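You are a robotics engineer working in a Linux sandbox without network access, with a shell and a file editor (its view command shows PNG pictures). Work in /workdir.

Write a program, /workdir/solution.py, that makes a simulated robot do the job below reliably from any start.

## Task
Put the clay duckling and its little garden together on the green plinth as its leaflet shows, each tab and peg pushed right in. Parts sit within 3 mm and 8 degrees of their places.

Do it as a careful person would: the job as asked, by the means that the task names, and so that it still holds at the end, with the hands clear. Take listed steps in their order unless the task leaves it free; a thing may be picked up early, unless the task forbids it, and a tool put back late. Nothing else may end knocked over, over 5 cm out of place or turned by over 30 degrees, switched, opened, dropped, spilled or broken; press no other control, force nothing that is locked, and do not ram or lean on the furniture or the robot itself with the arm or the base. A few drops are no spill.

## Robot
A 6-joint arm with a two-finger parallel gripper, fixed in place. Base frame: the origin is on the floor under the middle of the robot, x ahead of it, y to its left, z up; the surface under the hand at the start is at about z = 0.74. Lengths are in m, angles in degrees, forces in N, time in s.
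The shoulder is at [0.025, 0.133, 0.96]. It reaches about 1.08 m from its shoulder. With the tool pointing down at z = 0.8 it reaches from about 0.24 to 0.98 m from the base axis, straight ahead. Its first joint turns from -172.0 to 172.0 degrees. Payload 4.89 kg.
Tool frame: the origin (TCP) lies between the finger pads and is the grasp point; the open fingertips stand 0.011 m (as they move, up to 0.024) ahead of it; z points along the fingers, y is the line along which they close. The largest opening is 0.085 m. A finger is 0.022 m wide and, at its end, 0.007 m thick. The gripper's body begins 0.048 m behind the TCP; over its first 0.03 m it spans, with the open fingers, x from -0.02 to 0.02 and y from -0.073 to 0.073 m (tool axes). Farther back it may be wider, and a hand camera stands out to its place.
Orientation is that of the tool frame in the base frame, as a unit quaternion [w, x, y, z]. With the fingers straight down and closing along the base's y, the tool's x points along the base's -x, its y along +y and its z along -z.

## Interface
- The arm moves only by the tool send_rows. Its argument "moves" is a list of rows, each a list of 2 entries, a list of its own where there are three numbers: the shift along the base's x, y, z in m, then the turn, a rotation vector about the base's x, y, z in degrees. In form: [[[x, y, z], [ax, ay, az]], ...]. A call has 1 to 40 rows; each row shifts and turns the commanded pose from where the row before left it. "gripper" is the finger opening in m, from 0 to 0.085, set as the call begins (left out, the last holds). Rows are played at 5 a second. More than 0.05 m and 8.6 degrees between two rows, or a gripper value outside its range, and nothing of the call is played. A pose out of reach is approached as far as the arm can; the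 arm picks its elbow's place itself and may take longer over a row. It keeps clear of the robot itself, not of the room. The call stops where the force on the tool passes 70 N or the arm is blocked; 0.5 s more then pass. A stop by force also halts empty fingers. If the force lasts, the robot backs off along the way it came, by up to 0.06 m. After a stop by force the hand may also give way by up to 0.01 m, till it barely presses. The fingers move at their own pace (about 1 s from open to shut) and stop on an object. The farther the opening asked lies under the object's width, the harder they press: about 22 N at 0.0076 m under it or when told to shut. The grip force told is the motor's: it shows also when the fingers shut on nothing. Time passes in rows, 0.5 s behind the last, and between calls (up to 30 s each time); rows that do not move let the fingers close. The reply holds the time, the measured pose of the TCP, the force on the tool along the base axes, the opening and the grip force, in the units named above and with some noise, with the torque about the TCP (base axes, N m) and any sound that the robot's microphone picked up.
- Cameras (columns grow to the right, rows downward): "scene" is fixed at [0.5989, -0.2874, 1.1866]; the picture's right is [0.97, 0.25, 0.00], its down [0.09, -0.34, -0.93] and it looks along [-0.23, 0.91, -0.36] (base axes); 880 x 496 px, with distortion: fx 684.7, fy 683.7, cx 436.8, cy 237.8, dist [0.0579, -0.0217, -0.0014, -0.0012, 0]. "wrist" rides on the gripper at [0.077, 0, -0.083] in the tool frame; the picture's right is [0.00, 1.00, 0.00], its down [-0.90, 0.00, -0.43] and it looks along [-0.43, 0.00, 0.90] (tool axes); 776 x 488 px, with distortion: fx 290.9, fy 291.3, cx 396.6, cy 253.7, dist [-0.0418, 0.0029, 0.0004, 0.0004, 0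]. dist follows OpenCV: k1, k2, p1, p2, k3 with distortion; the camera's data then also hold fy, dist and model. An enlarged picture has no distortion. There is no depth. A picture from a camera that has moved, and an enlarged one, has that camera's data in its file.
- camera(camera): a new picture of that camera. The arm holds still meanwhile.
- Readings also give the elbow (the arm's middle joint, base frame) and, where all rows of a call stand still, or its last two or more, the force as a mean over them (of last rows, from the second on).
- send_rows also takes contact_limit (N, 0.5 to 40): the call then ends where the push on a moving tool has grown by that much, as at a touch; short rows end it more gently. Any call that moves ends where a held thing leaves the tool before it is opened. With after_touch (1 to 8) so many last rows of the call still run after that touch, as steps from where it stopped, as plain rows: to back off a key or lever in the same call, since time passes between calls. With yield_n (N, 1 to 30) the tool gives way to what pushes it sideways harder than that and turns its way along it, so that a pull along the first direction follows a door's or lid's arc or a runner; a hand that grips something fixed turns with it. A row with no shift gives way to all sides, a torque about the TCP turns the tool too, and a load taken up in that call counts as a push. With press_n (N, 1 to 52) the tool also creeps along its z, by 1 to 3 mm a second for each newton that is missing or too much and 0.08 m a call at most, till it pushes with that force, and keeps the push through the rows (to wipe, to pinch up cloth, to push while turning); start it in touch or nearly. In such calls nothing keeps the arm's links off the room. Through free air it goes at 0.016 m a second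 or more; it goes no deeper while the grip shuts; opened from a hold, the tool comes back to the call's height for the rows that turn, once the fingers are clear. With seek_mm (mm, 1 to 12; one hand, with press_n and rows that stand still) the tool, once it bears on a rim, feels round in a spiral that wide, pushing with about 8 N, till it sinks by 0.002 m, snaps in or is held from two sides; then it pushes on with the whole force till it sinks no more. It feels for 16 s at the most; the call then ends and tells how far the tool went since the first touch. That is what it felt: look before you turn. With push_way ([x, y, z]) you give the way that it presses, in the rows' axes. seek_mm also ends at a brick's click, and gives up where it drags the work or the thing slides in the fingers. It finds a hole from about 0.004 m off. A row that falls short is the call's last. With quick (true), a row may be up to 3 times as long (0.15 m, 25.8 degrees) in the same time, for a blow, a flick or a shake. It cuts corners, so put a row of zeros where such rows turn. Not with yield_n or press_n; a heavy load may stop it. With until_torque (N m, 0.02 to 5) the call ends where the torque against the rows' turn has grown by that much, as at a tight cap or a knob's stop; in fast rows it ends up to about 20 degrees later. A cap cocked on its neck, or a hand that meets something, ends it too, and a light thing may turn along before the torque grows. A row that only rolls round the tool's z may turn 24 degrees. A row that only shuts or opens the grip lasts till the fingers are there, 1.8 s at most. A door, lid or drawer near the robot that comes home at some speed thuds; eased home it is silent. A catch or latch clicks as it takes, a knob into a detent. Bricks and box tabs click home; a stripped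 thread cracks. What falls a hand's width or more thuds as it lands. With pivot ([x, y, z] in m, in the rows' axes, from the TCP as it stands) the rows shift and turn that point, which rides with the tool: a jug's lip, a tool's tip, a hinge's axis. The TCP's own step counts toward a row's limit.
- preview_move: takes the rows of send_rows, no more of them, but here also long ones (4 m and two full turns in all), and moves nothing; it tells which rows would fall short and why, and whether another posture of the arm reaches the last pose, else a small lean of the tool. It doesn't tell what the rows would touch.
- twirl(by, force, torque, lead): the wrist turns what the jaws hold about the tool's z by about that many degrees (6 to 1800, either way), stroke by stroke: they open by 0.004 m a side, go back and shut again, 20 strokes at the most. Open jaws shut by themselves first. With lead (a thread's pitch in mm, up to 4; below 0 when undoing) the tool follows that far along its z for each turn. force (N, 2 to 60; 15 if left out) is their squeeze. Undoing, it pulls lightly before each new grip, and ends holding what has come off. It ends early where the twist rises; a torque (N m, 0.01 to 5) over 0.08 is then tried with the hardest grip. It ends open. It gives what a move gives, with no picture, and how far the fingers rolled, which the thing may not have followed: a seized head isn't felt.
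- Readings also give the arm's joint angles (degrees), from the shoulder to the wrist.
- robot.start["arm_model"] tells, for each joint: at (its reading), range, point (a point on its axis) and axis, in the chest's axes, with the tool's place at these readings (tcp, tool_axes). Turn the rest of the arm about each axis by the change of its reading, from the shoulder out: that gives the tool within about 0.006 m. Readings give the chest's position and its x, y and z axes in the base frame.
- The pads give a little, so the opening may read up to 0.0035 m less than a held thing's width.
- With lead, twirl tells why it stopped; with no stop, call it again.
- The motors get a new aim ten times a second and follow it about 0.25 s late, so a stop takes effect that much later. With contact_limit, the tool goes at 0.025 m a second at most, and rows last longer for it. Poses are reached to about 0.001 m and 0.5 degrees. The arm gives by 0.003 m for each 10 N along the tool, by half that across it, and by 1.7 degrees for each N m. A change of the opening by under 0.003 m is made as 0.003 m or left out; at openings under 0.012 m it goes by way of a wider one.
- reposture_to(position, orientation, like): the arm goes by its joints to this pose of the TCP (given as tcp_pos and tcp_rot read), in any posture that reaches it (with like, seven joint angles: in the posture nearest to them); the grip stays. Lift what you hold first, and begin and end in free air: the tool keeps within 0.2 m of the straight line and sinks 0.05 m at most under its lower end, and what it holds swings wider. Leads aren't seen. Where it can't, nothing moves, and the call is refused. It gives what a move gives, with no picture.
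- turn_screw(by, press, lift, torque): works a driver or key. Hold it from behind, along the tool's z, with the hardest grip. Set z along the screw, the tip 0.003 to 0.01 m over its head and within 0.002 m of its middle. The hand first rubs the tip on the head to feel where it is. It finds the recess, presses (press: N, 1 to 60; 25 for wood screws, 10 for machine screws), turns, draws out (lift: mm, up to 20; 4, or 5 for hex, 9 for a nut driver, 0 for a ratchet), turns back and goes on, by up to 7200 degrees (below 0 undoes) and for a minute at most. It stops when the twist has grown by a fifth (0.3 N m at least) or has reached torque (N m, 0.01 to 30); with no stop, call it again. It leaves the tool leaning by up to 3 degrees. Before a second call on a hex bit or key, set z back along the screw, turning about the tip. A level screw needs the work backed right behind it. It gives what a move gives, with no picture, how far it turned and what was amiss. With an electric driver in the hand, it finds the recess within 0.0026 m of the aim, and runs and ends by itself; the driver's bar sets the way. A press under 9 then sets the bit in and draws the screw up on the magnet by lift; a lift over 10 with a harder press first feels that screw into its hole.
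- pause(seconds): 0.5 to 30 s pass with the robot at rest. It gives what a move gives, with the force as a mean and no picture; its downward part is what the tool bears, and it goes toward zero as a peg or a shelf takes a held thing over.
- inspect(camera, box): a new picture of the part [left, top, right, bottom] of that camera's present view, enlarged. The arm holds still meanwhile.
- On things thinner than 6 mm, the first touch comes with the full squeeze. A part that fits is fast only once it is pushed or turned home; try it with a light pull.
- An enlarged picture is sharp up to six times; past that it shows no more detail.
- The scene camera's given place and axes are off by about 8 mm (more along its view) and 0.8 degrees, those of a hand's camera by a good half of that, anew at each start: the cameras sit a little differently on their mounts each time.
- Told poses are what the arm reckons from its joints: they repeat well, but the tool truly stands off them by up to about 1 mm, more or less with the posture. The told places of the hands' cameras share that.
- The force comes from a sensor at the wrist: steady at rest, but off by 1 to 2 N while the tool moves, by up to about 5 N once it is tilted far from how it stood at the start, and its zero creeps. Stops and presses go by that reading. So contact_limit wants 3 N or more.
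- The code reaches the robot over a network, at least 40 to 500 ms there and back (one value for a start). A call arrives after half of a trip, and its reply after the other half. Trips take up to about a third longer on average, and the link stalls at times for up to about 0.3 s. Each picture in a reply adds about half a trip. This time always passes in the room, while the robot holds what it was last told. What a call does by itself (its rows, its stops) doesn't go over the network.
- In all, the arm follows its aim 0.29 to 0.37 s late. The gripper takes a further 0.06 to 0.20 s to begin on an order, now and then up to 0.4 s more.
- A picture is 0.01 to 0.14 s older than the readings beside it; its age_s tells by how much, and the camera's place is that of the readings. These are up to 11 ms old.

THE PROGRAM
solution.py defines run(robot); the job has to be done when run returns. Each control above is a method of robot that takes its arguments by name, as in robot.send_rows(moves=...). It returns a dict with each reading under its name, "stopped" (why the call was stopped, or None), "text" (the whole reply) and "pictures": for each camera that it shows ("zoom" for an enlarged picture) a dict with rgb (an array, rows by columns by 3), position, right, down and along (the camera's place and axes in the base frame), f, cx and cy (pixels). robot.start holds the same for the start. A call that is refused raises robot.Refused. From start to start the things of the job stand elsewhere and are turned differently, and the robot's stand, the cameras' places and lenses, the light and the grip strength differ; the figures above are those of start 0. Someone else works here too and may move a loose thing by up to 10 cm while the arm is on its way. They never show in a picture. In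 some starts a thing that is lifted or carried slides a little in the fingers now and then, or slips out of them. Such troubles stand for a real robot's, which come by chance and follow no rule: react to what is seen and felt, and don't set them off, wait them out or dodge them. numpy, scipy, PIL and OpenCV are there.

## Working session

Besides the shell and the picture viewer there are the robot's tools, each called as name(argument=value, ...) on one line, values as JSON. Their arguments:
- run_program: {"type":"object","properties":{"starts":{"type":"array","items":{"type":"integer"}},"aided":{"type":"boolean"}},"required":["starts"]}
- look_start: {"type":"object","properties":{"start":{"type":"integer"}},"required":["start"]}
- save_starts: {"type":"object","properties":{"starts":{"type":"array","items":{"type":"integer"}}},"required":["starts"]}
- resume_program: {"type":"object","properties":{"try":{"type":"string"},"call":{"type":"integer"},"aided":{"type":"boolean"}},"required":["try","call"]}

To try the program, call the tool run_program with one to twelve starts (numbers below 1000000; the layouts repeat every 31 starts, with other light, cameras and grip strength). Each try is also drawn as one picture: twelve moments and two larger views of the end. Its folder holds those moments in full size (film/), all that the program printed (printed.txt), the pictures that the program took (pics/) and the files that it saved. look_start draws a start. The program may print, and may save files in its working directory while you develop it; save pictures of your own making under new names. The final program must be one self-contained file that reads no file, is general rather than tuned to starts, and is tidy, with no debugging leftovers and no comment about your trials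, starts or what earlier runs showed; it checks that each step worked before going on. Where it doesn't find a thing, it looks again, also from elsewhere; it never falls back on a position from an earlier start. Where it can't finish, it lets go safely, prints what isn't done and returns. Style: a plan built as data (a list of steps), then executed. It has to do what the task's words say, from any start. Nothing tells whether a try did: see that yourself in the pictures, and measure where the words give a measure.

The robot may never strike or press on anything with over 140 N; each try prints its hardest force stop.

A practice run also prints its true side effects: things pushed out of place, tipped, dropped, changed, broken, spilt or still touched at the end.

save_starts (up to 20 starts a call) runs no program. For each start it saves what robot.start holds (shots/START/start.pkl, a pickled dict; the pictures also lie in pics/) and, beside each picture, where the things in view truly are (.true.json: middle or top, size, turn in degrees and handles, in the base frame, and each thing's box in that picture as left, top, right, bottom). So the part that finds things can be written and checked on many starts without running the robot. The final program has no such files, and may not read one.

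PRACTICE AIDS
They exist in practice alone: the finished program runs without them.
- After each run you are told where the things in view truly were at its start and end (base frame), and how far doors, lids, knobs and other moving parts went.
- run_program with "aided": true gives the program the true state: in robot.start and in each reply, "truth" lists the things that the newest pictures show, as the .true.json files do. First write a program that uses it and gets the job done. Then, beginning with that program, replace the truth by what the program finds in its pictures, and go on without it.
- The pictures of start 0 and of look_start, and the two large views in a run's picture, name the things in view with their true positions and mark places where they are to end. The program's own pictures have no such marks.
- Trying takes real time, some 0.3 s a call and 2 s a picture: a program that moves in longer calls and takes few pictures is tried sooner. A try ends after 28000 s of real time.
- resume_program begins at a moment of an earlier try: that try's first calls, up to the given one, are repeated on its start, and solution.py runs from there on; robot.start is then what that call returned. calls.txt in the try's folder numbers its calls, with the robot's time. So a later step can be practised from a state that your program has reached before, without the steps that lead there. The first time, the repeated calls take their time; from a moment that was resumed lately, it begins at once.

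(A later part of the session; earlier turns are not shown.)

```bash
cd /workdir && cat src/d_vision.py src/e_search.py src/f_kin.py
```

```text
# ---------------------------------------------------------------- fitting shapes to pictures

class View:
    """A picture without distortion, with the camera's pose and the things that may block the sight."""

    def __init__(self, picture, mount=np.eye(4), gain=1.0, slack=0.3 * MM):
        axes = np.array([picture['right'], picture['down'], picture['along']]).T
        self.told = pose(Rotation.from_matrix(axes).as_matrix(), picture['position'])
        self.mount, self.pose, self.slack = mount, self.told @ mount, slack
        self.f, self.centre = picture['f'], np.array([picture['cx'], picture['cy']])
        self.rgb = cv2.GaussianBlur(picture['rgb'].astype(np.float32), (0, 0), 0.8) * np.float32(gain)
        self.size = np.array(self.rgb.shape[1::-1])
        self.hand, self.screens, self.ground = None, [], None

    @cached_property
    def hue(self):
        return hue_of(self.rgb)

    @property
    def eye(self):
        return self.pose[:3, 3]

    def project(self, points):
        p = apply(inv(self.pose), points)
        return p[..., :2] / np.maximum(p[..., 2:], 1e-3) * self.f + self.centre

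    def rays(self, pixels):
        flat = (np.asarray(pixels, float) - self.centre) / self.f
        return unit(np.concatenate([flat, np.ones_like(flat[..., :1])], -1)) @ self.pose[:3, :3].T

    def on_level(self, pixels, z):
        rays = self.rays(pixels)
        return self.eye + rays * (z - self.eye[2]) / np.minimum(rays[..., 2:], -1e-3)

    def shows(self, pixels, border=2):
        return ((pixels >= border) & (pixels <= self.size - 1 - border)).all(-1)

    def colours(self, pixels):
        p = pixels.astype(np.float32)
        return cv2.remap(self.rgb, p[..., 0], p[..., 1], cv2.INTER_LINEAR, borderMode=cv2.BORDER_REPLICATE)

    def screened(self, points, but=None):
        hidden = np.zeros(len(points), bool)
        for thing in self.screens:
            if thing is not but:
                hidden |= thing.hides(self.eye, points)
        return hidden


Contour = namedtuple('Contour', 'edge share points pixels normals paint kind')


def contour(thing, view, count):
    """Evenly spread points on the edges of the thing that the view should show."""
    shape, T = thing.part.shape, thing.pose
    eye = apply(inv(T), view.eye)
    sight = eye - shape.vertices[shape.ends[:, 0]]
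    left, right = (sight * shape.left).sum(1), (sight * shape.right).sum(1)
    outline = (left > 0) != (right > 0)
    facing = np.minimum(left, right) > 0.25 * np.linalg.norm(sight, axis=1)
    edge = np.flatnonzero(outline | (facing & (shape.kind != OUTLINE)))
    kind = np.where(outline, OUTLINE, shape.kind)[edge]
    a, b = shape.vertices[shape.ends[edge].T]
    step = view.project(apply(T, b)) - view.project(apply(T, a))
    length = np.minimum(np.linalg.norm(step, axis=1), 900) * np.choose(kind.astype(int), [1, 0.5, 2.5]) + 1e-9
    reach = np.cumsum(length)
    at = (np.arange(count) + 0.5) / count * reach[-1]
    k = np.searchsorted(reach, at)
    share = 1 - (reach[k] - at) / length[k]
    points = a[k] + share[:, None] * (b - a)[k]
    world = apply(T, points)
    pixels = view.project(world)
    normals = unit(step[k][:, ::-1] * [1, -1])
    outward = view.project(apply(T, points + 0.1 * MM * shape.out[edge[k]])) - pixels
    normals *= np.where((normals * outward).sum(1) < 0, -1, 1)[:, None]
    keep = view.shows(pixels, 4) & ((world - view.eye) @ view.pose[:3, 2] > 0.02)
    keep[keep] = ~(shape.hides(eye, points[keep]) | view.screened(world[keep], thing))
    return Contour(*(v[keep] for v in (edge[k], share, points, pixels, normals, shape.paint[edge[k]], kind[k])))


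def seek_edges(view, line, reach):
    """How far along its normal each contour point finds its edge (px), and how sure that is."""
    if not len(line.pixels):
        return np.zeros(0), np.zeros(0)
    reach = int(np.ceil(max(reach, 2)))
    steps = np.arange(-reach - 4, reach + 5)
    rgb = view.colours(line.pixels[:, None] + steps[None, :, None] * line.normals[:, None])
    hue, light = hue_of(rgb), np.log(rgb.sum(-1) + 30)
    like = likeness(hue, line.paint[:, None])
    inner, outer = like[:, :-6], like[:, 6:]
    rise = (light[:, 4:-2] - light[:, 2:-4])
    change = np.hypot(0.3 * rise, np.linalg.norm(hue[:, 4:-2] - hue[:, 2:-4], axis=-1))
    hole = (line.paint == PAINT_NAMES.index('dark'))[:, None]
    crease = (line.kind == CREASE)[:, None]
    fitting = np.where(hole, rise > 0, np.where(crease, 0.5 * inner * outer, inner * (1 - 0.6 * outer)))
    slope = np.linalg.norm(rgb[:, 4:-2] - rgb[:, 2:-4], axis=-1)
    peak = (slope[:, 1:-1] >= slope[:, :-2]) & (slope[:, 1:-1] >= slope[:, 2:])
    sure = (fitting * change ** 2 / (change ** 2 + 0.035 ** 2))[:, 1:-1] * peak
    best = (sure * np.exp(-0.7 * (steps[4:-4] / reach) ** 2)).argmax(1)
    rows = np.arange(len(best))
    before, at, after = (slope[rows, best + k] for k in range(3))
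    fine = np.clip(0.5 * (after - before) / np.maximum(2 * at - before - after, 1e-6), -0.5, 0.5)
    return steps[4:-4][best] + fine, sure[rows, best]


def pixel_size(view, point):
    return np.linalg.norm(view.eye - point) / view.f


def edge_equations(thing, view, reach, count):
    """The thing's contour in the view: its points, the ways across it, the gaps to the edges (m), how sure they are."""
    line = contour(thing, view, count)
    world = apply(thing.pose, line.points)
    local = apply(inv(view.pose), world)
    pixel = local[:, 2] / view.f
    offset, sure = seek_edges(view, line, reach / np.median(pixel) if len(pixel) else 0)
    across = np.c_[line.normals, -(line.normals * local[:, :2]).sum(1) / local[:, 2]] @ view.pose[:3, :3].T
    return world, across, offset * pixel, sure, pixel, np.where(line.kind == CREASE, 0.3, 1)


FREE, UPRIGHT, STILL = (20, 40, 40), (40, 0.1, 20), (0.05, 0.02, 0.02)


def fit(things, leeways, views, reaches, mount=None):
    """Moves the things onto the edges in the views, which are sought within the reaches (mm) in turn.

    A leeway (mm, degrees of tilt, degrees about z) says how far a pose may be off.  Each view may shift by its
    slack; given a leeway for the mount, their common error is corrected too.  A thing's score is the share of
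    its edges found; doubt is the covariance of its pose.
    """
    views = [copy.copy(view) for view in views] if mount is None else views
    spreads = [[mm * MM] * 3 + list(np.radians([tilt, tilt, spin])) for mm, tilt, spin in [*leeways, mount or STILL]]
    trust = np.r_[np.ravel(spreads), np.repeat([view.slack for view in views], 3)] ** -2.0
    common, total = 6 * len(things), np.zeros(len(trust))
    for reach in np.array(reaches) * MM:
        found = []
        for (i, thing), (j, view) in itertools.product(enumerate(things), enumerate(views)):
            count = int(110 + 4000 * thing.part.shape.radius)
            world, across, gaps, sure, pixel, due = edge_equations(thing, view, reach, count)
            rows, axes = np.zeros((len(gaps), len(trust))), view.pose[:3, :3]
            rows[:, 6 * i:6 * i + 6] = np.c_[across, np.cross(world - thing.middle, across) @ thing.pose[:3, :3]]
            rows[:, common:common + 6] = -np.c_[across @ axes, np.cross(world - view.eye, across) @ axes]
            rows[:, common + 6 + 3 * j:][:, :3] = -across
            found.append((rows, gaps, sure, pixel, due, np.full(len(gaps), i), np.full(len(gaps), 25 / count)))
        rows, gaps, sure, pixel, due, owner, share = map(np.concatenate, zip(*found))
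        x = np.zeros(len(trust))
        for part in (0.8, 0.5, 0.35):
            spread = np.hypot(part * reach, 0.3 * pixel)
            weight = share * sure / (1 + ((gaps - rows @ x) / spread) ** 2) ** 2 / spread ** 2
            normal = (rows.T * weight) @ rows + np.diag(trust)
            x = np.linalg.solve(normal, (rows.T * weight) @ gaps - trust * total)
        total += x
        for thing, step in zip(things, x[:common].reshape(-1, 6)):
            middle = thing.part.shape.middle
            thing.pose = shift(step[:3]) @ thing.pose @ shift(middle) @ nudge(step * [0, 0, 0, 1, 1, 1]) @ shift(-middle)
        for view, step in zip(views, x[common + 6:].reshape(-1, 3)):
            view.mount = view.mount @ nudge(x[common:common + 6])
            view.pose = shift(step) @ view.pose @ nudge(x[common:common + 6])
    hits = due * np.minimum(sure / 0.3, 1) / (1 + ((gaps - rows @ x) / spread) ** 2)
    for i, thing in enumerate(things):
        thing.score = hits[owner == i].sum() / (due[owner == i].sum() + 5)
        thing.doubt = np.linalg.inv(normal)[6 * i:6 * i + 6, 6 * i:6 * i + 6]


# ---------------------------------------------------------------- finding things

def locate(part, views, middle, span, cell):
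    """The pose in which a flat part's top best covers its paint, within a span round a point on the table."""
    steps = np.arange(-span, span, cell)
    grid = np.stack(np.meshgrid(middle[0] + steps, middle[1] + steps, [TABLE]), -1)[:, :, 0]
    size = np.ptp(part.shape.corners[0], axis=0)
    votes, voters = 0, 0.2
    for view in views:
        pixels = view.project(grid + size[2] * Z)
        seen = view.shows(pixels) & ~view.screened(grid.reshape(-1, 3) + 0.025 * Z).reshape(grid.shape[:2])
        votes, voters = votes + seen * (painted(hue_of(view.colours(pixels)), part.paint) - 0.3), voters + seen
    votes = (votes / voters).astype(np.float32)
    reach = int(np.hypot(*size[:2]) / 2 / cell) + 4
    offsets = np.stack(np.meshgrid(*[np.arange(-reach, reach + 1) * cell] * 2, [0]), -1)[:, :, 0]
    best = []
    for yaw in range(0, 180, 3):
        outside = (abs(apply(turn(Z, -yaw), offsets)) - size / 2)[..., :2].max(-1)
        stencil = np.where(outside < 0, 1, -2.0 * (outside < 3 * cell))
        match = cv2.filter2D(votes, -1, stencil, borderType=cv2.BORDER_CONSTANT)
        best.append((match.max() / (outside < 0).sum(), yaw, match.argmax()))
    score, yaw, k = max(best)
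    thing = Thing(part, shift(grid.reshape(-1, 3)[k]) @ turn(Z, yaw))
    thing.score = score / 0.7
    return thing


def blots(view, paint):
    """The middles and areas (px) of the spots of that paint on the open ground of a view."""
    mask = (painted(view.hue, paint) & view.ground).astype(np.uint8)
    pixel = (view.eye[2] - TABLE) / view.f
    mask = cv2.morphologyEx(mask, cv2.MORPH_OPEN, np.ones((max(2, round(3 * MM / pixel)),) * 2))
    _, _, stats, middles = cv2.connectedComponentsWithStats(mask)
    return [(at, area) for at, area in zip(middles[1:], stats[1:, 4]) if area * pixel ** 2 > 45 * MM ** 2]


class Patch:
    """The square of a view round a point, at a fixed scale, as maps of the paints."""
    SCALE, HALF = 0.4 * MM, 125

    def __init__(self, view, point):
        self.view = view
        self.zoom = pixel_size(view, point) / self.SCALE
        self.origin = view.project(point) - self.HALF / self.zoom
        grid = np.stack(np.meshgrid(*[np.arange(2 * self.HALF + 1.0)] * 2), -1) / self.zoom + self.origin
        rgb = view.colours(grid)
        column, row = np.clip(np.rint(grid), 0, view.size - 1).astype(int).transpose(2, 0, 1)
        self.seen = view.shows(grid) & view.ground[row, column]
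        light = rgb.sum(-1) + 10
        around = cv2.morphologyEx(light, cv2.MORPH_CLOSE, np.ones((23, 23), np.uint8))
        self.dark = np.clip((0.78 - light / around) / 0.2, 0, 1)
        self.hue = hue_of(rgb)

    def map(self, paint):
        if paint == 'dark':
            return self.dark
        return np.where(self.seen, likeness(self.hue, PAINT_NAMES.index(paint)), 0.5).astype(np.float32)

    def place(self, points):
        return (self.view.project(points) - self.origin) * self.zoom

    def blot(self, paint):
        """The middle of the area of that paint that lies nearest to the middle of the patch."""
        mask = cv2.morphologyEx((painted(self.hue, paint) & self.seen).astype(np.uint8), cv2.MORPH_OPEN, np.ones((7, 7)))
        count, labels, stats, middles = cv2.connectedComponentsWithStats(mask)
        good = [k for k in range(1, count) if stats[k, 4] * self.SCALE ** 2 > 30 * MM ** 2]
        if not good:
            return None
        rows, columns = np.nonzero(np.isin(labels, good))
        nearest = np.hypot(rows - self.HALF, columns - self.HALF).argmin()
        return middles[labels[rows[nearest], columns[nearest]]]


def meet(eyes, rays, near):
    """The point nearest to all the rays, drawn slightly toward a first guess."""
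    across = [np.eye(3) - np.outer(ray, ray) for ray in rays]
    return np.linalg.solve(sum(across) + 0.002 * np.eye(3), sum(a @ e for a, e in zip(across, eyes)) + 0.002 * near)


def orientations(part):
    """Rotations that cover all the ways in which the part may lie, more densely those in which it rests."""
    tumbled = [align(up, Z) for up in ball_points(400 if part.round else 170)]
    yaws = range(0, 360, 18)
    if part.round:
        rotations = [inv(T) for T in tumbled]
    else:
        rotations = [turn(Z, a) @ T for T, up in zip(tumbled, ball_points(170)) for a in yaws
                     if len(part.turns) == 1 or up[1] > -0.1]
    rotations += [turn(Z, a) @ align(up, Z) for up in [*part.rests, Z] for a in range(0, 360, 6)]
    return np.array(rotations)[:, :3, :3]


ORIENTATIONS = {}


def search(part, patches, near, tries):
    """Poses of the part round a point that explain the colours in the patches, the best first."""
    points, normals, paints, areas = part.spots
    if part not in ORIENTATIONS:
        ORIENTATIONS[part] = orientations(part)
    rotations = ORIENTATIONS[part]
    found = [(patch, patch.blot(part.paint)) for patch in patches]
    found = [(patch, blot) for patch, blot in found if blot is not None]
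    if not found:
        return []
    centre = meet([p.view.eye for p, _ in found], [p.view.rays(b / p.zoom + p.origin) for p, b in found], near)
    main = paints == PAINT_NAMES.index(part.paint)
    core = points[main].mean(0)
    scores = np.zeros(len(rotations))
    for patch, blot in found:
        sight = unit(patch.view.eye - centre)
        weight = (np.maximum((sight @ rotations) @ normals.T, 0) * areas).astype(np.float32)
        flatten = (patch.place(centre + MM * np.eye(3)) - patch.place(centre)).T / MM
        pixels = (flatten @ rotations).astype(np.float32) @ (points - core).T.astype(np.float32)
        mass = weight * main
        pixels += (blot - np.einsum('nk,nik->ni', mass, pixels) / mass.sum(1)[:, None])[:, :, None]
        column, row = np.clip(pixels + 0.5, 0, 2 * Patch.HALF).astype(np.int16).swapaxes(0, 1)
        own = patch.map(part.paint)
        for k in np.unique(paints):
            paint = PAINT_NAMES[k]
            value = 2 * patch.map(paint) - 1
            if paint != 'dark' and paint != part.paint:
                value = np.where(own > 0.5, 0, value * (0.4 if paint == 'wood' else 1))
            value = cv2.GaussianBlur(value.astype(np.float32), (0, 0), 2.5)
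            mine = paints == k
            scores += (weight[:, mine] * (value[row[:, mine], column[:, mine]] + 0.6 * (paint == 'dark'))).sum(1)
    poses = []
    for k in np.argsort(-scores)[:300]:
        T = pose(rotations[k], centre - rotations[k] @ core)
        if all(part.turn_between(T, other) > 22 for other in poses):
            poses.append(T)
            if len(poses) == tries:
                break
    return poses


def lowest(thing):
    return apply(thing.pose, thing.part.shape.points)[:, 2].min()


def identify(paint, views, near, tries, guesses=()):
    """The part of that paint, and its pose, that best matches the views round a point."""
    patches = [Patch(view, near) for view in views]
    things = [Thing(part, T) for part in LOOSE_PARTS if part.paint == paint for T in search(part, patches, near, tries)]
    things += [Thing(guess.part, guess.pose) for guess in guesses]
    for reaches, keep in (((4, 3, 2), 4), ((2, 1.5, 1, 0.8, 0.7), 1)):
        for thing in things:
            fit([thing], [FREE], views, reaches)
            thing.score -= np.clip(0.05 * (TABLE - lowest(thing)) / MM - 0.1, 0, 1)
        things = sorted(things, key=lambda thing: -thing.score)[:keep]
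    return things[0] if things else None


# ---------------------------------------------------------------- the arm's reach

SHOULDER = np.array([0.06, 0, 0.96])
UPPER_ARM, FOREARM, SIDE_STEP, WRIST_STEP, HAND = 0.425, 0.392, 0.134, 0.1, 0.242
JOINT_RANGE = np.array([[-167, 167], [-92, 109], [10, 158], [-62, 268], [18, 162], [-171, 171]])
LENS = pose(np.array([[0, -0.9025, -0.4308], [1, 0, 0], [0, -0.4308, 0.9025]]), [0.077, 0, -0.083])


def joints_for(T):
    """The six joint angles (degrees) for tool poses, elbow up; not a number where out of reach."""
    R = T[..., :3, :3]
    w = T[..., :3, 3] - HAND * R[..., 2] - SHOULDER
    radius = np.maximum(np.hypot(w[..., 0], w[..., 1]), 0.2)
    pan = np.arctan2(w[..., 1], w[..., 0]) - np.arcsin(SIDE_STEP / radius)
    out = np.stack([np.cos(pan), np.sin(pan), 0 * pan], -1)
    pitch = np.arctan2(-(R[..., 2] * out).sum(-1), -R[..., 2, 2])
    swing = np.arccos(np.clip((R[..., 2] * np.cross(Z, out)).sum(-1), -1, 1))
    step = out * np.cos(pitch)[..., None] - Z * np.sin(pitch)[..., None]
    roll = np.arctan2((R[..., 1] * step).sum(-1), -(R[..., 0] * step).sum(-1))
    w = w - WRIST_STEP * step
    far, high = (w * out).sum(-1), w[..., 2]
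    bend = (far ** 2 + high ** 2 - UPPER_ARM ** 2 - FOREARM ** 2) / (2 * UPPER_ARM * FOREARM)
    elbow = np.arccos(np.where(abs(bend) < 1, bend, np.nan))
    lift = np.arctan2(far, high) - np.arctan2(FOREARM * np.sin(elbow), UPPER_ARM + FOREARM * bend)
    return np.degrees(np.stack([pan, lift, elbow, lift + elbow - pitch, swing, roll], -1))


def spare_range(q):
    """The least distance of any joint from the end of its range (degrees); negative if past it."""
    return np.nan_to_num(np.minimum(q - JOINT_RANGE[:, 0], JOINT_RANGE[:, 1] - q).min(-1), nan=-99)


def posture(q):
    """For rows of joint angles: the tool's poses, and the arm as chains of points from the elbow out."""
    _, lift, elbow, wrist, swing, roll = np.radians(q).T[:, :, None]
    out = heading(q[:, 0])
    side, pitch = np.cross(Z, out), lift + elbow - wrist
    step = out * np.cos(pitch) - Z * np.sin(pitch)
    z = side * np.cos(swing) - np.sin(swing) * (out * np.sin(pitch) + Z * np.cos(pitch))
    x = -step * np.cos(roll) - np.cross(z, step) * np.sin(roll)
    chain = np.cumsum(np.stack([SHOULDER + UPPER_ARM * (out * np.sin(lift) + Z * np.cos(lift)),
                                FOREARM * (out * np.sin(lift + elbow) + Z * np.cos(lift + elbow)),
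                                SIDE_STEP * side, WRIST_STEP * step], 1), axis=1)
    return frames(np.cross(z, x), z, chain[:, -1] + HAND * z), chain


def fingertip(opening):
    """How far the fingertips stand ahead of the tool's origin."""
    return np.sqrt(0.0575 ** 2 - (opening / 2 - 0.0057) ** 2) - 0.033


def hand_boxes(opening, tip):
    """The hand's half on the +y side as boxes (low and high corners) in the tool frame, for each opening."""
    fixed = np.array([[[-11, 0, -38], [11, 7.5, 0]], [[-8.5, 0, -40], [8.5, 14, -4]], [[-16, 0, -62], [16, 26, -37]],
                      [[-21, -3, -70], [21, 36, -50]], [[-22, 0, -95], [22, 52, -62]], [[-22, 0, -70], [22, 22, -46]],
                      [[-61, 0, -128], [-32, 21, -78]], [[-22, 0, -105], [22, 67, -72]]]) * MM
    sideways, ahead = np.array([[1, 1, 1, 1, 0.55, 0, 0, 0.2], [1, 1, 1, 1, 0, 0, 0, 0]])[:, :, None, None]
    boxes = fixed + np.multiply.outer(opening / 2, sideways * Y) + np.multiply.outer(tip, ahead * Z)
    boxes[..., 4:, 0, 1] = 0
    return boxes


def corners(boxes):
    """The corners of the boxes and of their mirror images on the -y side."""
    ends = np.array(list(itertools.product((0, 1), repeat=3)))
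    points = boxes[..., ends, [0, 1, 2]]
    return np.concatenate([points, points * [1, -1, 1]], axis=-3)


# (x, y, z, radius) in the tool frame: the camera and its bracket, then the wrist
HAND_BALLS = np.array([[83, 0, -96, 27], [52, 0, -112, 15], [0, 0, -118, 47], [0, 0, -145, 48], [0, 0, -180, 54],
                       [0, 0, -212, 58]]) * MM
# (weights of the chain's four points, radius)
ARM_BALLS = np.array([[1, 0, 0, 0, 0.09], [0.7, 0.3, 0, 0, 0.07], [0.45, 0.55, 0, 0, 0.065], [0.22, 0.78, 0, 0, 0.06],
                      [0, 1.1, -0.1, 0, 0.075], [0, 0.5, 0.5, 0, 0.06], [0, 0, 1, 0, 0.078], [0, 0, 0.5, 0.5, 0.06],
                      [0, 0, 0, 1, 0.078]])
```

```bash
cd /workdir && cat src/g_room.py src/h_arm.py src/i_shop.py
```

```text
# ---------------------------------------------------------------- what stands in the way

def box_gap(points, low, high):
    """How far points lie outside a box (negative inside)."""
    x, y, z = (np.maximum(low[..., k] - points[..., k], points[..., k] - high[..., k]) for k in range(3))
    outside = np.sqrt(np.maximum(x, 0) ** 2 + np.maximum(y, 0) ** 2 + np.maximum(z, 0) ** 2)
    return outside + np.minimum(np.maximum(np.maximum(x, y), z), 0)


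def moved(balls, T):
    centres = apply(T, balls[:, :3])
    return np.concatenate([centres, np.broadcast_to(balls[:, 3:], (*centres.shape[:-1], 1))], -1)


def rim(T, low, high, spacing):
    """Balls of no size along the upper and the upright edges of a box."""
    top = np.array([[low[0], low[1], high[2]], [high[0], low[1], high[2]], high, [low[0], high[1], high[2]]])
    lines = list(zip(top, np.roll(top, 1, 0))) + [(p, [p[0], p[1], low[2]]) for p in top]
    points = np.vstack([np.linspace(a, b, int(np.linalg.norm(b - a) / spacing) + 1, endpoint=False) for a, b in lines])
    return np.c_[apply(T, points), np.zeros(len(points))]


class Obstacles:
    """Boxes (pose, low corner, high corner) and balls above a level, and how far the robot keeps from them."""
    FAR = 25 * MM

    def __init__(self, level, boxes, balls):
        self.level, self.balls = level, np.vstack(balls)
        self.boxes = [(inv(T), low, high) for T, low, high in boxes]

    def near(self, points, reach):
        """The balls that may lie within reach of any of the points."""
        low, high = points.reshape(-1, 3).min(0), points.reshape(-1, 3).max(0)
        return self.balls[box_gap(self.balls[:, :3], low, high) < reach + self.balls[:, 3] + self.FAR]

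    def from_boxes(self, points, radii=0):
        gap = np.minimum((points[..., 2] - radii).min(1) - self.level, self.FAR)
        for back, low, high in self.boxes:
            gap = np.minimum(gap, (box_gap(apply(back, points), low, high) - radii).min(1))
        return gap

    def from_balls(self, balls):
        """The least gap for each row of balls."""
        gap = self.from_boxes(balls[..., :3], balls[..., 3])
        for ball in balls.swapaxes(0, 1):
            others = self.near(ball[:, :3], ball[:, 3].max())
            if len(others):
                gap = np.minimum(gap, (cdist(ball[:, :3], others[:, :3]) - others[:, 3]).min(1) - ball[:, 3])
        return gap

    def gap(self, T, opening, slack=0.0, sweep=0.0, held=None):
        """The least gap round the robot at each tool pose; negative where it collides or doesn't reach.

        The fingers stand wider by the slack, the hand is swept back along its z, and held balls ride with it.
        """
        opening = np.broadcast_to(opening, len(T))
        boxes = hand_boxes(opening + slack, fingertip(opening))
        boxes[..., 0, 2] -= sweep
        q = joints_for(T)
        points = apply(T, corners(boxes).reshape(len(T), -1, 3))
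        gap = np.where(spare_range(q) > 0, points[..., 2].min(1) - self.level, -1)
        for rows in np.array_split(np.flatnonzero(gap > 0), 1 + (gap > 0).sum() // 400):
            if not len(rows):
                continue
            arm = ARM_BALLS[:, :4] @ posture(q[rows])[1]
            balls = [moved(HAND_BALLS, T[rows]), np.dstack([arm, np.tile(ARM_BALLS[:, 4], (len(rows), 1))])]
            balls += [] if held is None else [moved(held, T[rows])]
            least = np.minimum(self.from_boxes(points[rows]), self.from_balls(np.hstack(balls)))
            for k in range(boxes.shape[1]):
                others = self.near(points[rows].reshape(len(rows), 2, -1, 8, 3)[:, :, k], 0)
                if len(others):
                    local = apply(inv(T[rows]), others[:, :3]).astype(np.float32)
                    local[..., 1] = abs(local[..., 1])
                    low, high = boxes[rows, k, :, None].astype(np.float32).swapaxes(0, 1)
                    least = np.minimum(least, (box_gap(local, low, high) - others[:, 3]).min(1))
            gap[rows] = least
        return gap


# ---------------------------------------------------------------- moving the arm

class Setback(Exception):
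    """Something didn't go as planned; the step is begun anew."""


def straight(A, B, stride):
    """The poses along a straight line from A to B, without A."""
    turning = rotvec(B[:3, :3] @ A[:3, :3].T)
    count = int(max(np.linalg.norm((B - A)[:3, 3]) / stride, np.degrees(np.linalg.norm(turning)) / 7.5) + 0.999)
    return [pose(Rotation.from_rotvec(turning * t).as_matrix() @ A[:3, :3], (A + t * (B - A))[:3, 3])
            for t in np.linspace(0, 1, max(count, 1) + 1)[1:]]


def swung(A, B):
    """The poses from A to B, without A, with all joints turning evenly."""
    ends = joints_for(np.array([A, B]))
    fine = posture(np.linspace(*ends, 60))[0]
    turning = Rotation.from_matrix(fine[1:, :3, :3] @ fine[:-1, :3, :3].swapaxes(1, 2)).magnitude()
    effort = np.maximum(np.linalg.norm(np.diff(fine[:, :3, 3], axis=0), axis=1) / 0.04, np.degrees(turning) / 7.8)
    shares = np.interp(np.linspace(0, effort.sum(), int(effort.sum()) + 2), np.r_[0, np.cumsum(effort)],
                       np.linspace(0, 1, 60))
    return list(posture(ends[0] + np.outer(shares, ends[1] - ends[0]))[0][1:-1]) + [B]


def route(A, B, obstacles, hub, opening, held=None):
    """A path from A to B that keeps clear of the obstacles: up and toward the hub, across, and down."""
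    def via(T, height, pull):
        at = T[:3, 3] + pull * (hub - T[:3, 3]) * [1, 1, 0]
        return pose(T[:3, :3], [at[0], at[1], max(at[2], obstacles.level + height)])

    ends = obstacles.gap(np.array([A, B]), opening, held=held)
    best, choice = -6 * MM, None
    options = sorted(itertools.product((0.11, 0.15, 0.19, 0.24, 0.31), (0, 0.15, 0.4, 0.9), (0, 0.15, 0.4, 0.9)),
                     key=lambda o: o[0] + 0.2 * (o[1] + o[2]))
    for height, pull_out, pull_in in options:
        first, second = via(A, height, pull_out), via(B, height, pull_in)
        if spare_range(joints_for(np.array([first, second]))).min() <= 0:
            continue
        path = straight(A, first, 0.025) + swung(first, second) + [second] + straight(second, B, 0.025)
        poses = np.array([A] + path)
        poses = np.array([T for a, b in zip(poses, poses[1:]) for T in straight(a, b, 0.014)])
        from_ends = cdist(poses[:, :3, 3], [A[:3, 3], B[:3, 3]])
        needed = np.minimum(14 * MM, (ends + 0.1 * from_ends).min(1) - 1.5 * MM)
        gaps = obstacles.gap(poses, opening, held=held)
        low = (poses[:, 2, 3] < obstacles.level + 0.085) & (from_ends.min(1) > 0.09)
        spare = (gaps - needed).min() - 4 * MM * low.any()
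        if spare >= 0:
            return path
        if spare > best and gaps.min() > min(ends.min() - MM, 2 * MM):
            best, choice = spare, path
    return choice


class Arm:
    """Plays paths on the robot.  The aim is the pose last commanded, the pose the one last read."""

    def __init__(self, robot):
        self.robot = robot
        self.read(robot.start)
        self.aim = self.pose

    def read(self, reply):
        self.pose = pose(Rotation.from_quat(np.roll(reply['tcp_rot'], -1)).as_matrix(), reply['tcp_pos'])
        self.force = np.array(reply.get('mean force', reply['force']))
        self.opening, self.stopped = reply['opening'], reply['stopped']

    def play(self, path, touching=False, **options):
        """Follows the poses and comes to rest; tells whether nothing stopped it."""
        path = [self.aim] + list(path) + [path[-1]] * 2
        rows = [[(b - a)[:3, 3].tolist(), np.degrees(rotvec(b[:3, :3] @ a[:3, :3].T)).tolist()]
                for a, b in zip(path, path[1:])]
        for k in range(0, len(rows), 40):
            self.read(self.robot.send_rows(moves=rows[k:k + 40], **options))
            if self.stopped:
                self.aim = self.pose
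                return False
        error = self.pose @ inv(path[-1])
        self.aim = path[-1]
        if not touching:
            self.aim = pose(Rotation.from_rotvec(0.3 * rotvec(error)).as_matrix() @ self.aim[:3, :3],
                            (0.7 * self.aim + 0.3 * self.pose)[:3, 3])
        return True

    def line(self, T, stride=0.02, **options):
        return self.play(straight(self.aim, T, stride), **options)

    def grip(self, opening):
        self.read(self.robot.send_rows(moves=[[[0, 0, 0], [0, 0, 0]]], gripper=float(np.clip(opening, 0, 0.085))))


# ---------------------------------------------------------------- the workplace as the robot knows it

def gaze(target, directions, distance, rights):
    """Tool poses whose camera sees the target from those directions, a little above the fingers."""
    own = frames(Y, LENS[:3, :3] @ [0, -0.18, 1], LENS[:3, 3])
    return frames(rights, -directions, target + directions * distance) @ inv(own)


class Workplace:
    """Keeps track of where everything is, moves the arm through it and looks at it."""
    SURVEY = [(0.26, -0.17), (0.26, 0.09), (0.02, 0.09), (-0.21, 0.11), (-0.21, -0.16), (0.02, -0.17)]

    def __init__(self, robot):
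        self.robot, self.arm = robot, Arm(robot)
        self.mounts, self.gains = {'wrist': np.eye(4), 'scene': np.eye(4)}, {'wrist': 1.0, 'scene': 1.0}
        self.scene_pose = View(robot.start['pictures']['scene']).told
        self.mat = self.leaflet = self.plinth = self.held = None
        self.blocks, self.built, self.loose = [], [], []

    # ------------------------------------------------------------ moving

    def obstacles(self, but=()):
        boxes = [(self.mat.pose, *corners) for corners in FURNITURE]
        balls = [rim(*box, 0.015) for box in [(T, [low[0], low[1], 0], high * [0.6, 1, 1]) for T, low, high in boxes[2:4]]]
        if self.plinth is None:
            boxes += [(self.mat.pose, np.array([-1, -0.35, -1]), np.array([1, 1, 0.13])),
                      (self.mat.pose, np.array([-0.25, 0.2, -1]), np.array([1, 1, 0.28]))]
            return Obstacles(TABLE, boxes, balls)
        sheet = (self.leaflet.pose, np.array([-0.212, -0.003, -0.01]), np.array([0.212, 0.12, 0.303]))
        slabs = [(t.pose, t.part.shape.corners[0].min(0), t.part.shape.corners[0].max(0))
                 for t in [self.plinth, *self.blocks]]
        post = np.array([[x, 10, z, 4.6] for x in (-2.2, 2.2) for z in range(24, POST_TOP - 1, 5)]) * MM
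        balls += [rim(sheet[0] @ turn(X, 90), [-0.212, -0.01, -0.1], [0.212, 0.303, 0.003], 0.012)]
        balls += [rim(*slab, 0.006) for slab in slabs] + [moved(post, self.plinth.pose)]
        balls += [moved(t.part.beads + [0, 0, 0, 0 if t.near else MM], t.pose)
                  for t in self.built + self.loose if t not in but]
        return Obstacles(TABLE, boxes + [sheet] + slabs, balls)

    def held_beads(self):
        return None if self.held is None else moved(self.held.part.beads, self.held.pose)

    def go(self, T, opening=None):
        """Takes the tool to a pose by a free path, with the fingers set on the way."""
        widest = max(self.arm.opening, opening or 0)
        hub = apply(self.mat.pose, np.array([0.08, -0.28, 0]))
        path = route(self.arm.aim, T, self.obstacles(), hub, widest, self.held_beads())
        if path is None:
            raise Setback('no free path')
        if not self.arm.play(path, **({} if opening is None else {'gripper': opening})):
            raise Setback(f'the arm was stopped: {self.arm.stopped}')

    # ------------------------------------------------------------ looking

    def hand(self):
        opening = self.arm.opening
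        pieces = [*corners(hand_boxes(opening - 1.5 * MM, fingertip(opening) + MM)) / MM,
                  prism((80, 80, -330), (80, 80, -95))]
        return Thing(Part('hand', 'dark', [('dark', piece) for piece in pieces]), self.arm.pose)

    def picture(self, camera, point=None, half=None):
        """A new view; given a point, enlarged to show half a picture's height (m) round it."""
        start = self.robot.start['pictures'][camera]
        size = np.array(start['rgb'].shape[1::-1])
        low, high = np.zeros(2), size
        if point is not None:
            told = self.arm.pose @ LENS if camera == 'wrist' else self.scene_pose
            local = apply(inv(told @ self.mounts[camera]), point)
            extent = np.clip(half / local[2] * start['f'] * size / size[1], size / 14, size / 2)
            middle = np.clip(local[:2] / local[2] * start['f'] + [start['cx'], start['cy']], extent, size - extent)
            low, high = middle - extent, middle + extent
        box = np.clip([low, high], 0, size).round(1).ravel().tolist()
        picture = self.robot.inspect(camera=camera, box=box)['pictures']['zoom']
        view = View(picture, self.mounts[camera], self.gains[camera], (0.3 if camera == 'wrist' else 0.8) * MM)
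        view.hand = self.hand()
        self.screen([view])
        return view

    def screen(self, views):
        """Tells the views what may hide things, and which of their pixels show open ground."""
        fixed = [t for t in [self.leaflet, self.plinth, *self.blocks] if t is not None]
        for view in views:
            view.screens = [view.hand, *fixed, *self.built, *self.loose]
            if self.leaflet is not None:
                pixels = np.stack(np.meshgrid(*[np.arange(1.5, n, 4) for n in view.size]), -1)
                floor = view.on_level(pixels, TABLE).reshape(-1, 3)
                free = box_gap(apply(inv(self.mat.pose), floor), *WORK_AREA) < 0
                for thing in [view.hand, self.leaflet, *self.built, *self.loose]:
                    free[free] = ~thing.hides(view.eye, floor[free])
                free = cv2.erode(free.reshape(pixels.shape[:2]).astype(np.uint8), np.ones((3, 3)))
                view.ground = cv2.resize(free, tuple(view.size), interpolation=cv2.INTER_NEAREST) > 0

    def view_from_near(self, target, distance, half=None, tilt=20, others=(), but=None, turned=False):
        """Goes where the hand's camera sees the target well and unlike the other views, and takes a picture."""
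        tilts, azimuths, rolls = np.reshape(np.meshgrid([1, 12, 24, 36, 48], range(0, 360, 24), range(0, 360, 24)), (3, -1))
        directions = heading(azimuths) * np.sin(np.radians(tilts))[:, None] + np.outer(np.cos(np.radians(tilts)), Z)
        T = gaze(target, directions, distance, heading(rolls))
        q = joints_for(T)
        gap = self.obstacles().gap(T, 0.085, held=self.held_beads())
        cost = abs(tilts - tilt) / 40 + np.nan_to_num(abs(q - joints_for(self.arm.aim)).max(1)) / 200
        cost += np.where((gap > 12 * MM) & (spare_range(q) > 4), 0, 100) + np.maximum(1 - spare_range(q) / 15, 0)
        for view in others:
            cost += 2.5 * np.maximum(1 - np.degrees(np.arccos(directions @ unit(view.eye - target) * 0.999)) / 48, 0)
            cost += turned * np.maximum(T[:, :3, 1] @ view.pose[:3, 0], 0) * 3
        if self.plinth is not None:
            ring = target + 12 * MM * np.vstack([heading(np.arange(0, 360, 60)), 0 * Z])
            for direction in np.unique(directions, axis=0):
                eye = target + distance * direction
                behind = ring - np.outer((ring[:, 2] - TABLE) / direction[2], direction) + 8 * MM * (ring - target) / 0.012
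                bad = self.leaflet.hides(eye, behind) | (box_gap(apply(inv(self.mat.pose), behind), *WORK_AREA) > 0)
                hidden = np.any([t.hides(eye, ring) for t in [self.leaflet, self.plinth, *self.blocks, *self.built,
                                                             *self.loose] if t is not but], axis=0)
                cost[(directions == direction).all(1)] += 2 * hidden.mean() + 1.5 * bad.mean()
        if cost.min() >= 100:
            raise Setback('no place to look from')
        self.go(T[cost.argmin()], None if self.held else 0.085)
        return self.picture('wrist', None if half is None else target, half)

    def find_mat(self):
        for _ in range(4):
            views = [self.picture('scene'), self.picture('wrist')]
            mat = locate(MAT, views, np.zeros(3), 1.3, 8 * MM)
            if mat.score > 0.3:
                self.mat = Thing(MAT, mat.pose @ turn(Z, 180 * (mat.pose[:3, 1] @ mat.pose[:3, 3] < 0)))
                return
            self.arm.line(shift(0.04 * Z - 0.15 * self.arm.aim[:3, 3] * [1, 1, 0]) @ turn(Z, 20, self.arm.aim[:3, 3])
                          @ self.arm.aim)
        raise Setback('the mat is not to be seen')

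    def balance(self, camera, views):
        """Sets a camera's colours by the bare wood in front of the mat."""
        wood = apply(self.mat.pose, np.array([[x, y, 0] for x in np.arange(-0.28, 0.5, 0.02) for y in (-0.2, -0.26, -0.32)]))
        samples = np.vstack([view.colours(view.project(wood)[None])[0][view.shows(view.project(wood))] for view in views])
        samples = samples[likeness(hue_of(samples), PAINT_NAMES.index('wood')) > 0.3]
        if len(samples) > 20:
            gain = np.float32([147, 111, 73]) / np.median(samples / samples.sum(1)[:, None], 0) / np.median(samples.sum(1))
            self.gains[camera] *= gain
            for view in views:
                view.rgb *= gain

    def find_fixtures(self, views):
        """Finds the mat, the leaflet, the blocks and the plinth, which takes along what is built on it."""
        fit([self.mat], [UPRIGHT], views, (30, 20, 10, 5, 3, 2))
        guesses = [Thing(LEAFLET, self.mat.pose @ shift([x, 0.165, 0]) @ LEAN) for x in np.arange(-0.02, 0.24, 0.03)]
        for guess in guesses:
            fit([guess], [(30, 2, 2)], views[:4], (20, 14, 9, 5, 3))
        self.leaflet = max(guesses, key=lambda guess: guess.score)
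        self.screen(views)
        blocks = [locate(block, views, self.mat.middle - 0.1 * self.mat.pose[:3, 0], 0.36, 4 * MM) for block in BLOCKS]
        self.blocks = blocks
        plinth = locate(PLINTH, views, self.mat.middle, 0.4, 4 * MM)
        guesses = [Thing(PLINTH, plinth.pose @ turn(Z, a)) for a in (0, 180)]
        for guess in blocks + guesses:
            fit([guess], [UPRIGHT], views, (8, 5, 3, 2, 1.5))
        plinth = max(guesses, key=lambda guess: guess.score)
        if plinth.score < 0.3:
            raise Setback('the plinth is not to be seen')
        for thing in self.built:
            thing.pose = plinth.pose @ inv(self.plinth.pose) @ thing.pose
        self.plinth = plinth
        self.screen(views)

    def calibrate(self, views):
        """Corrects the mounts of both cameras against the plinth and the other fixtures."""
        near = []
        for _ in range(4):
            near.append(self.view_from_near(self.plinth.middle - 0.03 * Z, 0.3, 0.1, 30, near, self.plinth, True))
        fixtures = [self.plinth, self.mat, *self.blocks]
        fit(fixtures, [(10, 0.1, 2)] * len(fixtures), views + near, (10, 7, 5, 3, 2, 1.5, 1, 0.8), mount=(6, 0.6, 0.6))
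        self.mounts['wrist'] = near[0].mount
        scene = [self.picture('scene')]
        self.balance('scene', scene)
        fit([self.mat], [STILL], scene, (45, 35, 25, 18, 12, 8), mount=(10, 0.8, 0.8))
        self.mounts['scene'] = scene[0].mount
        scene.append(self.picture('scene', self.plinth.middle, 0.1))
        fit(fixtures, [STILL] * len(fixtures), scene, (10, 7, 5, 3, 2, 1.5, 1), mount=(8, 0.5, 0.5))
        self.mounts['scene'] = scene[0].mount

    def survey(self, shifted=0.0):
        """Looks over the whole table from above and notes everything on it anew."""
        first = self.plinth is None
        if first:
            self.find_mat()
        self.loose = []
        views = [self.view_from_near(apply(self.mat.pose, np.array([x + shifted, y - shifted, 0])), 0.36, tilt=0)
                 for x, y in self.SURVEY]
        if first:
            self.balance('wrist', views)
        self.find_fixtures(views)
        if first:
            self.take_stock(views, self.mat.middle, 1.0, 2)
            self.calibrate(views)
            self.loose = []
        self.take_stock(views, self.mat.middle, 1.0, 4)

    def take_stock(self, views, centre, radius, tries):
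        """Finds the loose parts within a radius of a point; those that the views can't show stay as noted."""
        def showing(point):
            usable = [v for v in views if v.shows(v.project(point), 12) and not v.screened(point[None])[0]]
            return sorted(usable, key=lambda v: np.linalg.norm((v.eye - point)[:2]))[:3]

        def add(paint, point, guesses=()):
            seen = showing(point)
            thing = identify(paint, seen, point, tries, guesses) if seen else None
            if thing is not None and thing.score > 0.33 and not any(
                    other.part.shape.depth(apply(inv(other.pose), thing.middle[None]))[0] < 0
                    for other in self.loose + self.built):
                thing.near = len(seen) > 1 and max(pixel_size(v, point) for v in seen) < 0.5 * MM
                self.loose.append(thing)
                self.screen(views)

        former = [t for t in self.loose if np.linalg.norm((t.middle - centre)[:2]) < radius]
        self.loose = [t for t in self.loose if t not in former]
        self.screen(views)
        for thing in sorted(former, key=lambda t: -t.part.shape.radius):
            if len(showing(thing.middle)) < 2:
                self.loose.append(thing)
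                self.screen(views)
            else:
                add(thing.part.paint, thing.middle, [thing])
        for paint in dict.fromkeys(part.paint for part in sorted(LOOSE_PARTS, key=lambda p: -p.shape.radius)):
            tried = []
            while True:
                spots = [(area * pixel_size(view, point) ** 2 * view.rays(at)[2] ** 2, point) for view in views
                         for at, area in blots(view, paint) for point in [view.on_level(at, TABLE + 14 * MM)]
                         if np.linalg.norm((point - centre)[:2]) < radius
                         and all(np.linalg.norm(point - other) > 8 * MM for other in tried)]
                if not spots:
                    break
                tried.append(max(spots, key=lambda spot: spot[0])[1])
                add(paint, tried[-1])
```

```bash
cd /workdir && cat dev/tools.py dev/mock.py dev/replay.py dev/build.py /tmp/m.py; tail -30 solution.py; nproc; free -m
```

```text
import sys,os,pickle,glob
def load(*names):
    g={}
    for n in names: exec(compile(open('/workdir/src/'+n+'.py').read(),n,'exec'),g)
    return g
def draw(g,view,items,crop=None,scale=1,raw=False):
    import cv2,numpy as np
    im=np.clip(view.rgb[:,:,::-1],0,255).astype(np.uint8).copy()
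    if scale!=1: im=cv2.resize(im,None,fx=scale,fy=scale,interpolation=cv2.INTER_LINEAR)
    for th in items:
        l=g['contour'](th,view,int(60+3000*th.part.shape.radius))
        off,sure=g['seek_edges'](view,l,3)
        for p,s in zip(l.pixels,sure):
            cv2.circle(im,tuple(np.round(((p+.5)*scale-.5)*16).astype(int).tolist()),16,(0,255,0) if s>0.2 else (255,0,255),-1,cv2.LINE_AA,4)
    return im
def montage(ims,fn,cols=4,size=None):
    import cv2,numpy as np
    if size is None: size=ims[0].shape[1::-1]
    ims=[cv2.resize(i,size,interpolation=cv2.INTER_AREA) for i in ims]
    while len(ims)%cols: ims.append(np.zeros_like(ims[0]))
    cv2.imwrite(fn,np.vstack([np.hstack(ims[i:i+cols]) for i in range(0,len(ims),cols)]))
def undist(p):
    import cv2,numpy as np
    if 'dist' not in p: return p
    K=np.array([[p['f'],0,p['cx']],[0,p['fy'],p['cy']],[0,0,1.]]); K2=K.copy(); K2[1,1]=p['f']
    q={k:v for k,v in p.items() if k!='dist'}; q['rgb']=cv2.undistort(p['rgb'],K,np.array(p['dist']),None,K2); return q

def loadall(upto='~'):
    return load(*[os.path.basename(f)[:-3] for f in sorted(glob.glob('/workdir/src/*.py')) if os.path.basename(f)<upto+'~'])
def truth(s):
    import json
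    th={}
    for cam in('scene','wrist'):
        for t in json.load(open(f'/workdir/shots/{s}/pics/000_{cam}.true.json'))['things']: th[t['name'],tuple(t['centre'])]=t
    return list(th.values())
# kinematic stand-in: pictures are those of the start
import pickle,numpy as np
from scipy.spatial.transform import Rotation as R
class Mock:
    class Refused(Exception): pass
    def __init__(s,n):
        s.start=pickle.load(open(f'/workdir/shots/{n}/start.pkl','rb')); s.l=dict(s.start); s.p=np.array(s.l['tcp_pos']); s.R=R.from_quat(np.roll(s.l['tcp_rot'],-1)); s.rows=0; s.calls=0
    def inspect(s,camera,box): return {'pictures':{'zoom':s.start['pictures'][camera]}}
    def send_rows(s,moves,gripper=None,**k):
        assert len(moves)<=40; s.calls+=1; s.rows+=len(moves)
        for d,r in moves:
            assert np.linalg.norm(d)<=.05 and np.linalg.norm(r)<=8.6,(d,r)
            s.p=s.p+d; s.R=R.from_rotvec(r,degrees=True)*s.R
        s.l.update(tcp_pos=s.p.tolist(),tcp_rot=np.roll(s.R.as_quat(),1).tolist())
        if gripper is not None: s.l['opening']=gripper
        return dict(s.l)
import sys,json,time; sys.path.insert(0,'/workdir/dev')
from tools import *
import mock
def report(w,s,np):
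    TH=[t for t in truth(s) if max(t['size'])<.06]; out=[]; left=list(w.loose)
    for t in TH:
        c=[x for x in left if np.linalg.norm(x.middle-t['centre'])<.02]
        if not c: out.append('MISSING '+t['name']+str(t['centre'])); continue
        x=min(c,key=lambda x:np.linalg.norm(x.middle-t['centre'])); left.remove(x)
        tilt=np.degrees(np.arccos(x.pose[2,2])); yaw=np.degrees(np.arctan2(x.pose[1,0],x.pose[0,0]))
        n=len(x.part.turns); dy=0 if n>2 else (yaw-t['yaw']+180/n)%(360/n)-180/n
        e=np.linalg.norm(x.middle-t['centre'])*1000
        out.append(('' if x.part.name in t['name'] else 'WRONG('+t['name']+')')+f"{x.part.name} {x.score:.2f}"+(f" e{e:.0f}" if e>2 else '')+(f" t{tilt:.0f}/{t['tilt']}" if abs(tilt-t['tilt'])>5 else '')+(f" y{dy:.0f}" if abs(dy)>5 else ''))
    print(s,'; '.join(out+[f'EXTRA {x.part.name} {x.score:.2f} {x.middle.round(3)}' for x in left]))
import sys,glob,os
# build.py [extra files...] : concatenates src/*.py (up to the given prefix with -u X) and extras into solution.py
a=sys.argv[1:]; upto='~'
if a and a[0]=='-u': upto=a[1]+'~'; a=a[2:]
fs=[f for f in sorted(glob.glob('/workdir/src/*.py')) if os.path.basename(f)<upto]+a
open('/workdir/solution.py','w').write(''.join(open(f).read() for f in fs))
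import sys; sys.path.insert(0,'/workdir/dev')
from replay import *
g=loadall('i'); globals().update(g); np.set_printoptions(precision=3,suppress=True,linewidth=200)
for s in map(int,sys.argv[1:]):
    M,O=pickle.load(open(f'/workdir/runs/009_start{s}/out.pkl','rb')); w=Workplace(mock.Mock(s)); t0=time.time()
    w.find_mat(); t1=time.time(); m0=w.mat.pose; V=[]
    for o in O[2:]:
        w.arm.pose,w.arm.opening=o['T'],o['opening']; v=View(o['pic']); v.hand=w.hand(); V.append(v)
    w.screen(V); w.balance('wrist',V); w.find_fixtures(V); t2=time.time()
    fx=[w.plinth,w.mat,*w.blocks]; fit(fx,[(10,.1,2)]*4,V,(7,5,3,2,1.5),mount=(6,.6,.6))
    print('mat0 err',(m0-w.mat.pose)[:2,3],round(turn_between(m0,w.mat.pose),1),'gain',w.gains['wrist'],[(round(t.score,2),*(inv(w.mat.pose)@t.pose)[:3,3].round(3).tolist(),round(bearing((inv(w.mat.pose)@t.pose)[:3,0]))) for t in [w.leaflet,*w.blocks,w.plinth]])
    w.take_stock(V,w.mat.middle,1,4); report(w,s,np); print('time',round(t1-t0,1),round(t2-t1,1),round(time.time()-t2,1))
    return frames(up,-direction,target+direction*distance)@inv(own)
def run(robot):
    t0=real(); print('start',t0)
    arm=Arm(robot); out=[]
    p=robot.inspect(camera='scene',box=[0,0,880,496])['pictures']['zoom']; out.append(dict(tag='scene',pic=p)); v=View(p)
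    m=(likeness(hue_of(v.rgb),PAINT_NAMES.index('mat'))>.4).astype(np.uint8); m=cv2.morphologyEx(m,cv2.MORPH_OPEN,np.ones((3,3)))
    n,lab,st,_=cv2.connectedComponentsWithStats(cv2.dilate(m,np.ones((9,9))))
    ok=[k for k in range(1,n) if v.on_level(_[k],TABLE)[:2]@v.on_level(_[k],TABLE)[:2]>.3 and v.on_level(_[k],TABLE)[:2]@v.on_level(_[k],TABLE)[:2]<1.2]
    k=max(ok,key=lambda k:st[k,4]); ok=[j for j in ok if np.linalg.norm(v.on_level(_[k],TABLE)-v.on_level(_[j],TABLE))<.5]; r,c=np.nonzero(np.isin(lab,ok)&(m>0)); P=v.on_level(np.c_[c,r],TABLE)[:,:2]
    (cx,cy),(w,h),a=cv2.minAreaRect(P.astype(np.float32))
    if w<h: w,h,a=h,w,a+90
    u=heading(a); n=np.cross(Z,u)
    if n[:2]@[cx,cy]<0: u,n=-u,-n
    M=pose(np.c_[u,n,Z],[cx,cy,TABLE]); print('mat',cx,cy,w,h,bearing(u))
    ob=Obstacles(TABLE,[(M,np.array([-1,-1,0]),np.array([-.32,1,2])),(M,np.array([-1,.4,0]),np.array([2,1,2])),(M,np.array([-.1,.2,0]),np.array([1,1,.27])),(M,np.array([-.4,-.3,0]),np.array([1,1,.125]))],[np.zeros((1,4))])
    hub=apply(M,np.array([.1,-.25,0]))
    arm.grip(.085)
    tg=[(0,-.02,.46),(.26,-.17,.34),(.26,.08,.34),(.02,.08,.34),(-.21,.09,.34),(-.21,-.16,.34),(.02,-.17,.34)]
    for x,y,d in tg:
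        P=apply(M,np.array([x,y,0]))
        C=[(ti,az,ro) for ti in (0,8,16,24,32) for az in range(0,360,30) for ro in (-30,-15,0,15,30)]
        dirs=np.array([heading(az)*np.sin(np.radians(ti))+Z*np.cos(np.radians(ti)) for ti,az,ro in C]); ups=np.array([heading(bearing(u)+180+ro) for ti,az,ro in C])
        T=gaze(P,dirs,d,ups); gap=ob.gap(T,.085); sp=spare_range(joints_for(T))
        cost=np.where((gap>.02)&(sp>8),[ti+.3*abs(ro) for ti,az,ro in C],1e9); k=cost.argmin()
        if cost[k]>1e8: print('none',x,y); continue
        path=route(arm.aim,T[k],ob,hub,.085)
        if path is None: print('noroute',x,y); continue
        ok=arm.play(path); print(x,y,C[k],len(path),ok,arm.stopped,((arm.pose-T[k])[:3,3]*1000).round(1))
        out.append(dict(tag='survey',pic=robot.inspect(camera='wrist',box=[0,0,776,488])['pictures']['zoom'],T=arm.pose,opening=arm.opening))
    pickle.dump((M,out),open('out.pkl','wb')); print('real',real()-t0,real())
2
               total        used        free      shared  buff/cache   available
Mem:            3984         330        3524          13         348        3653
Swap:              0           0           0
```

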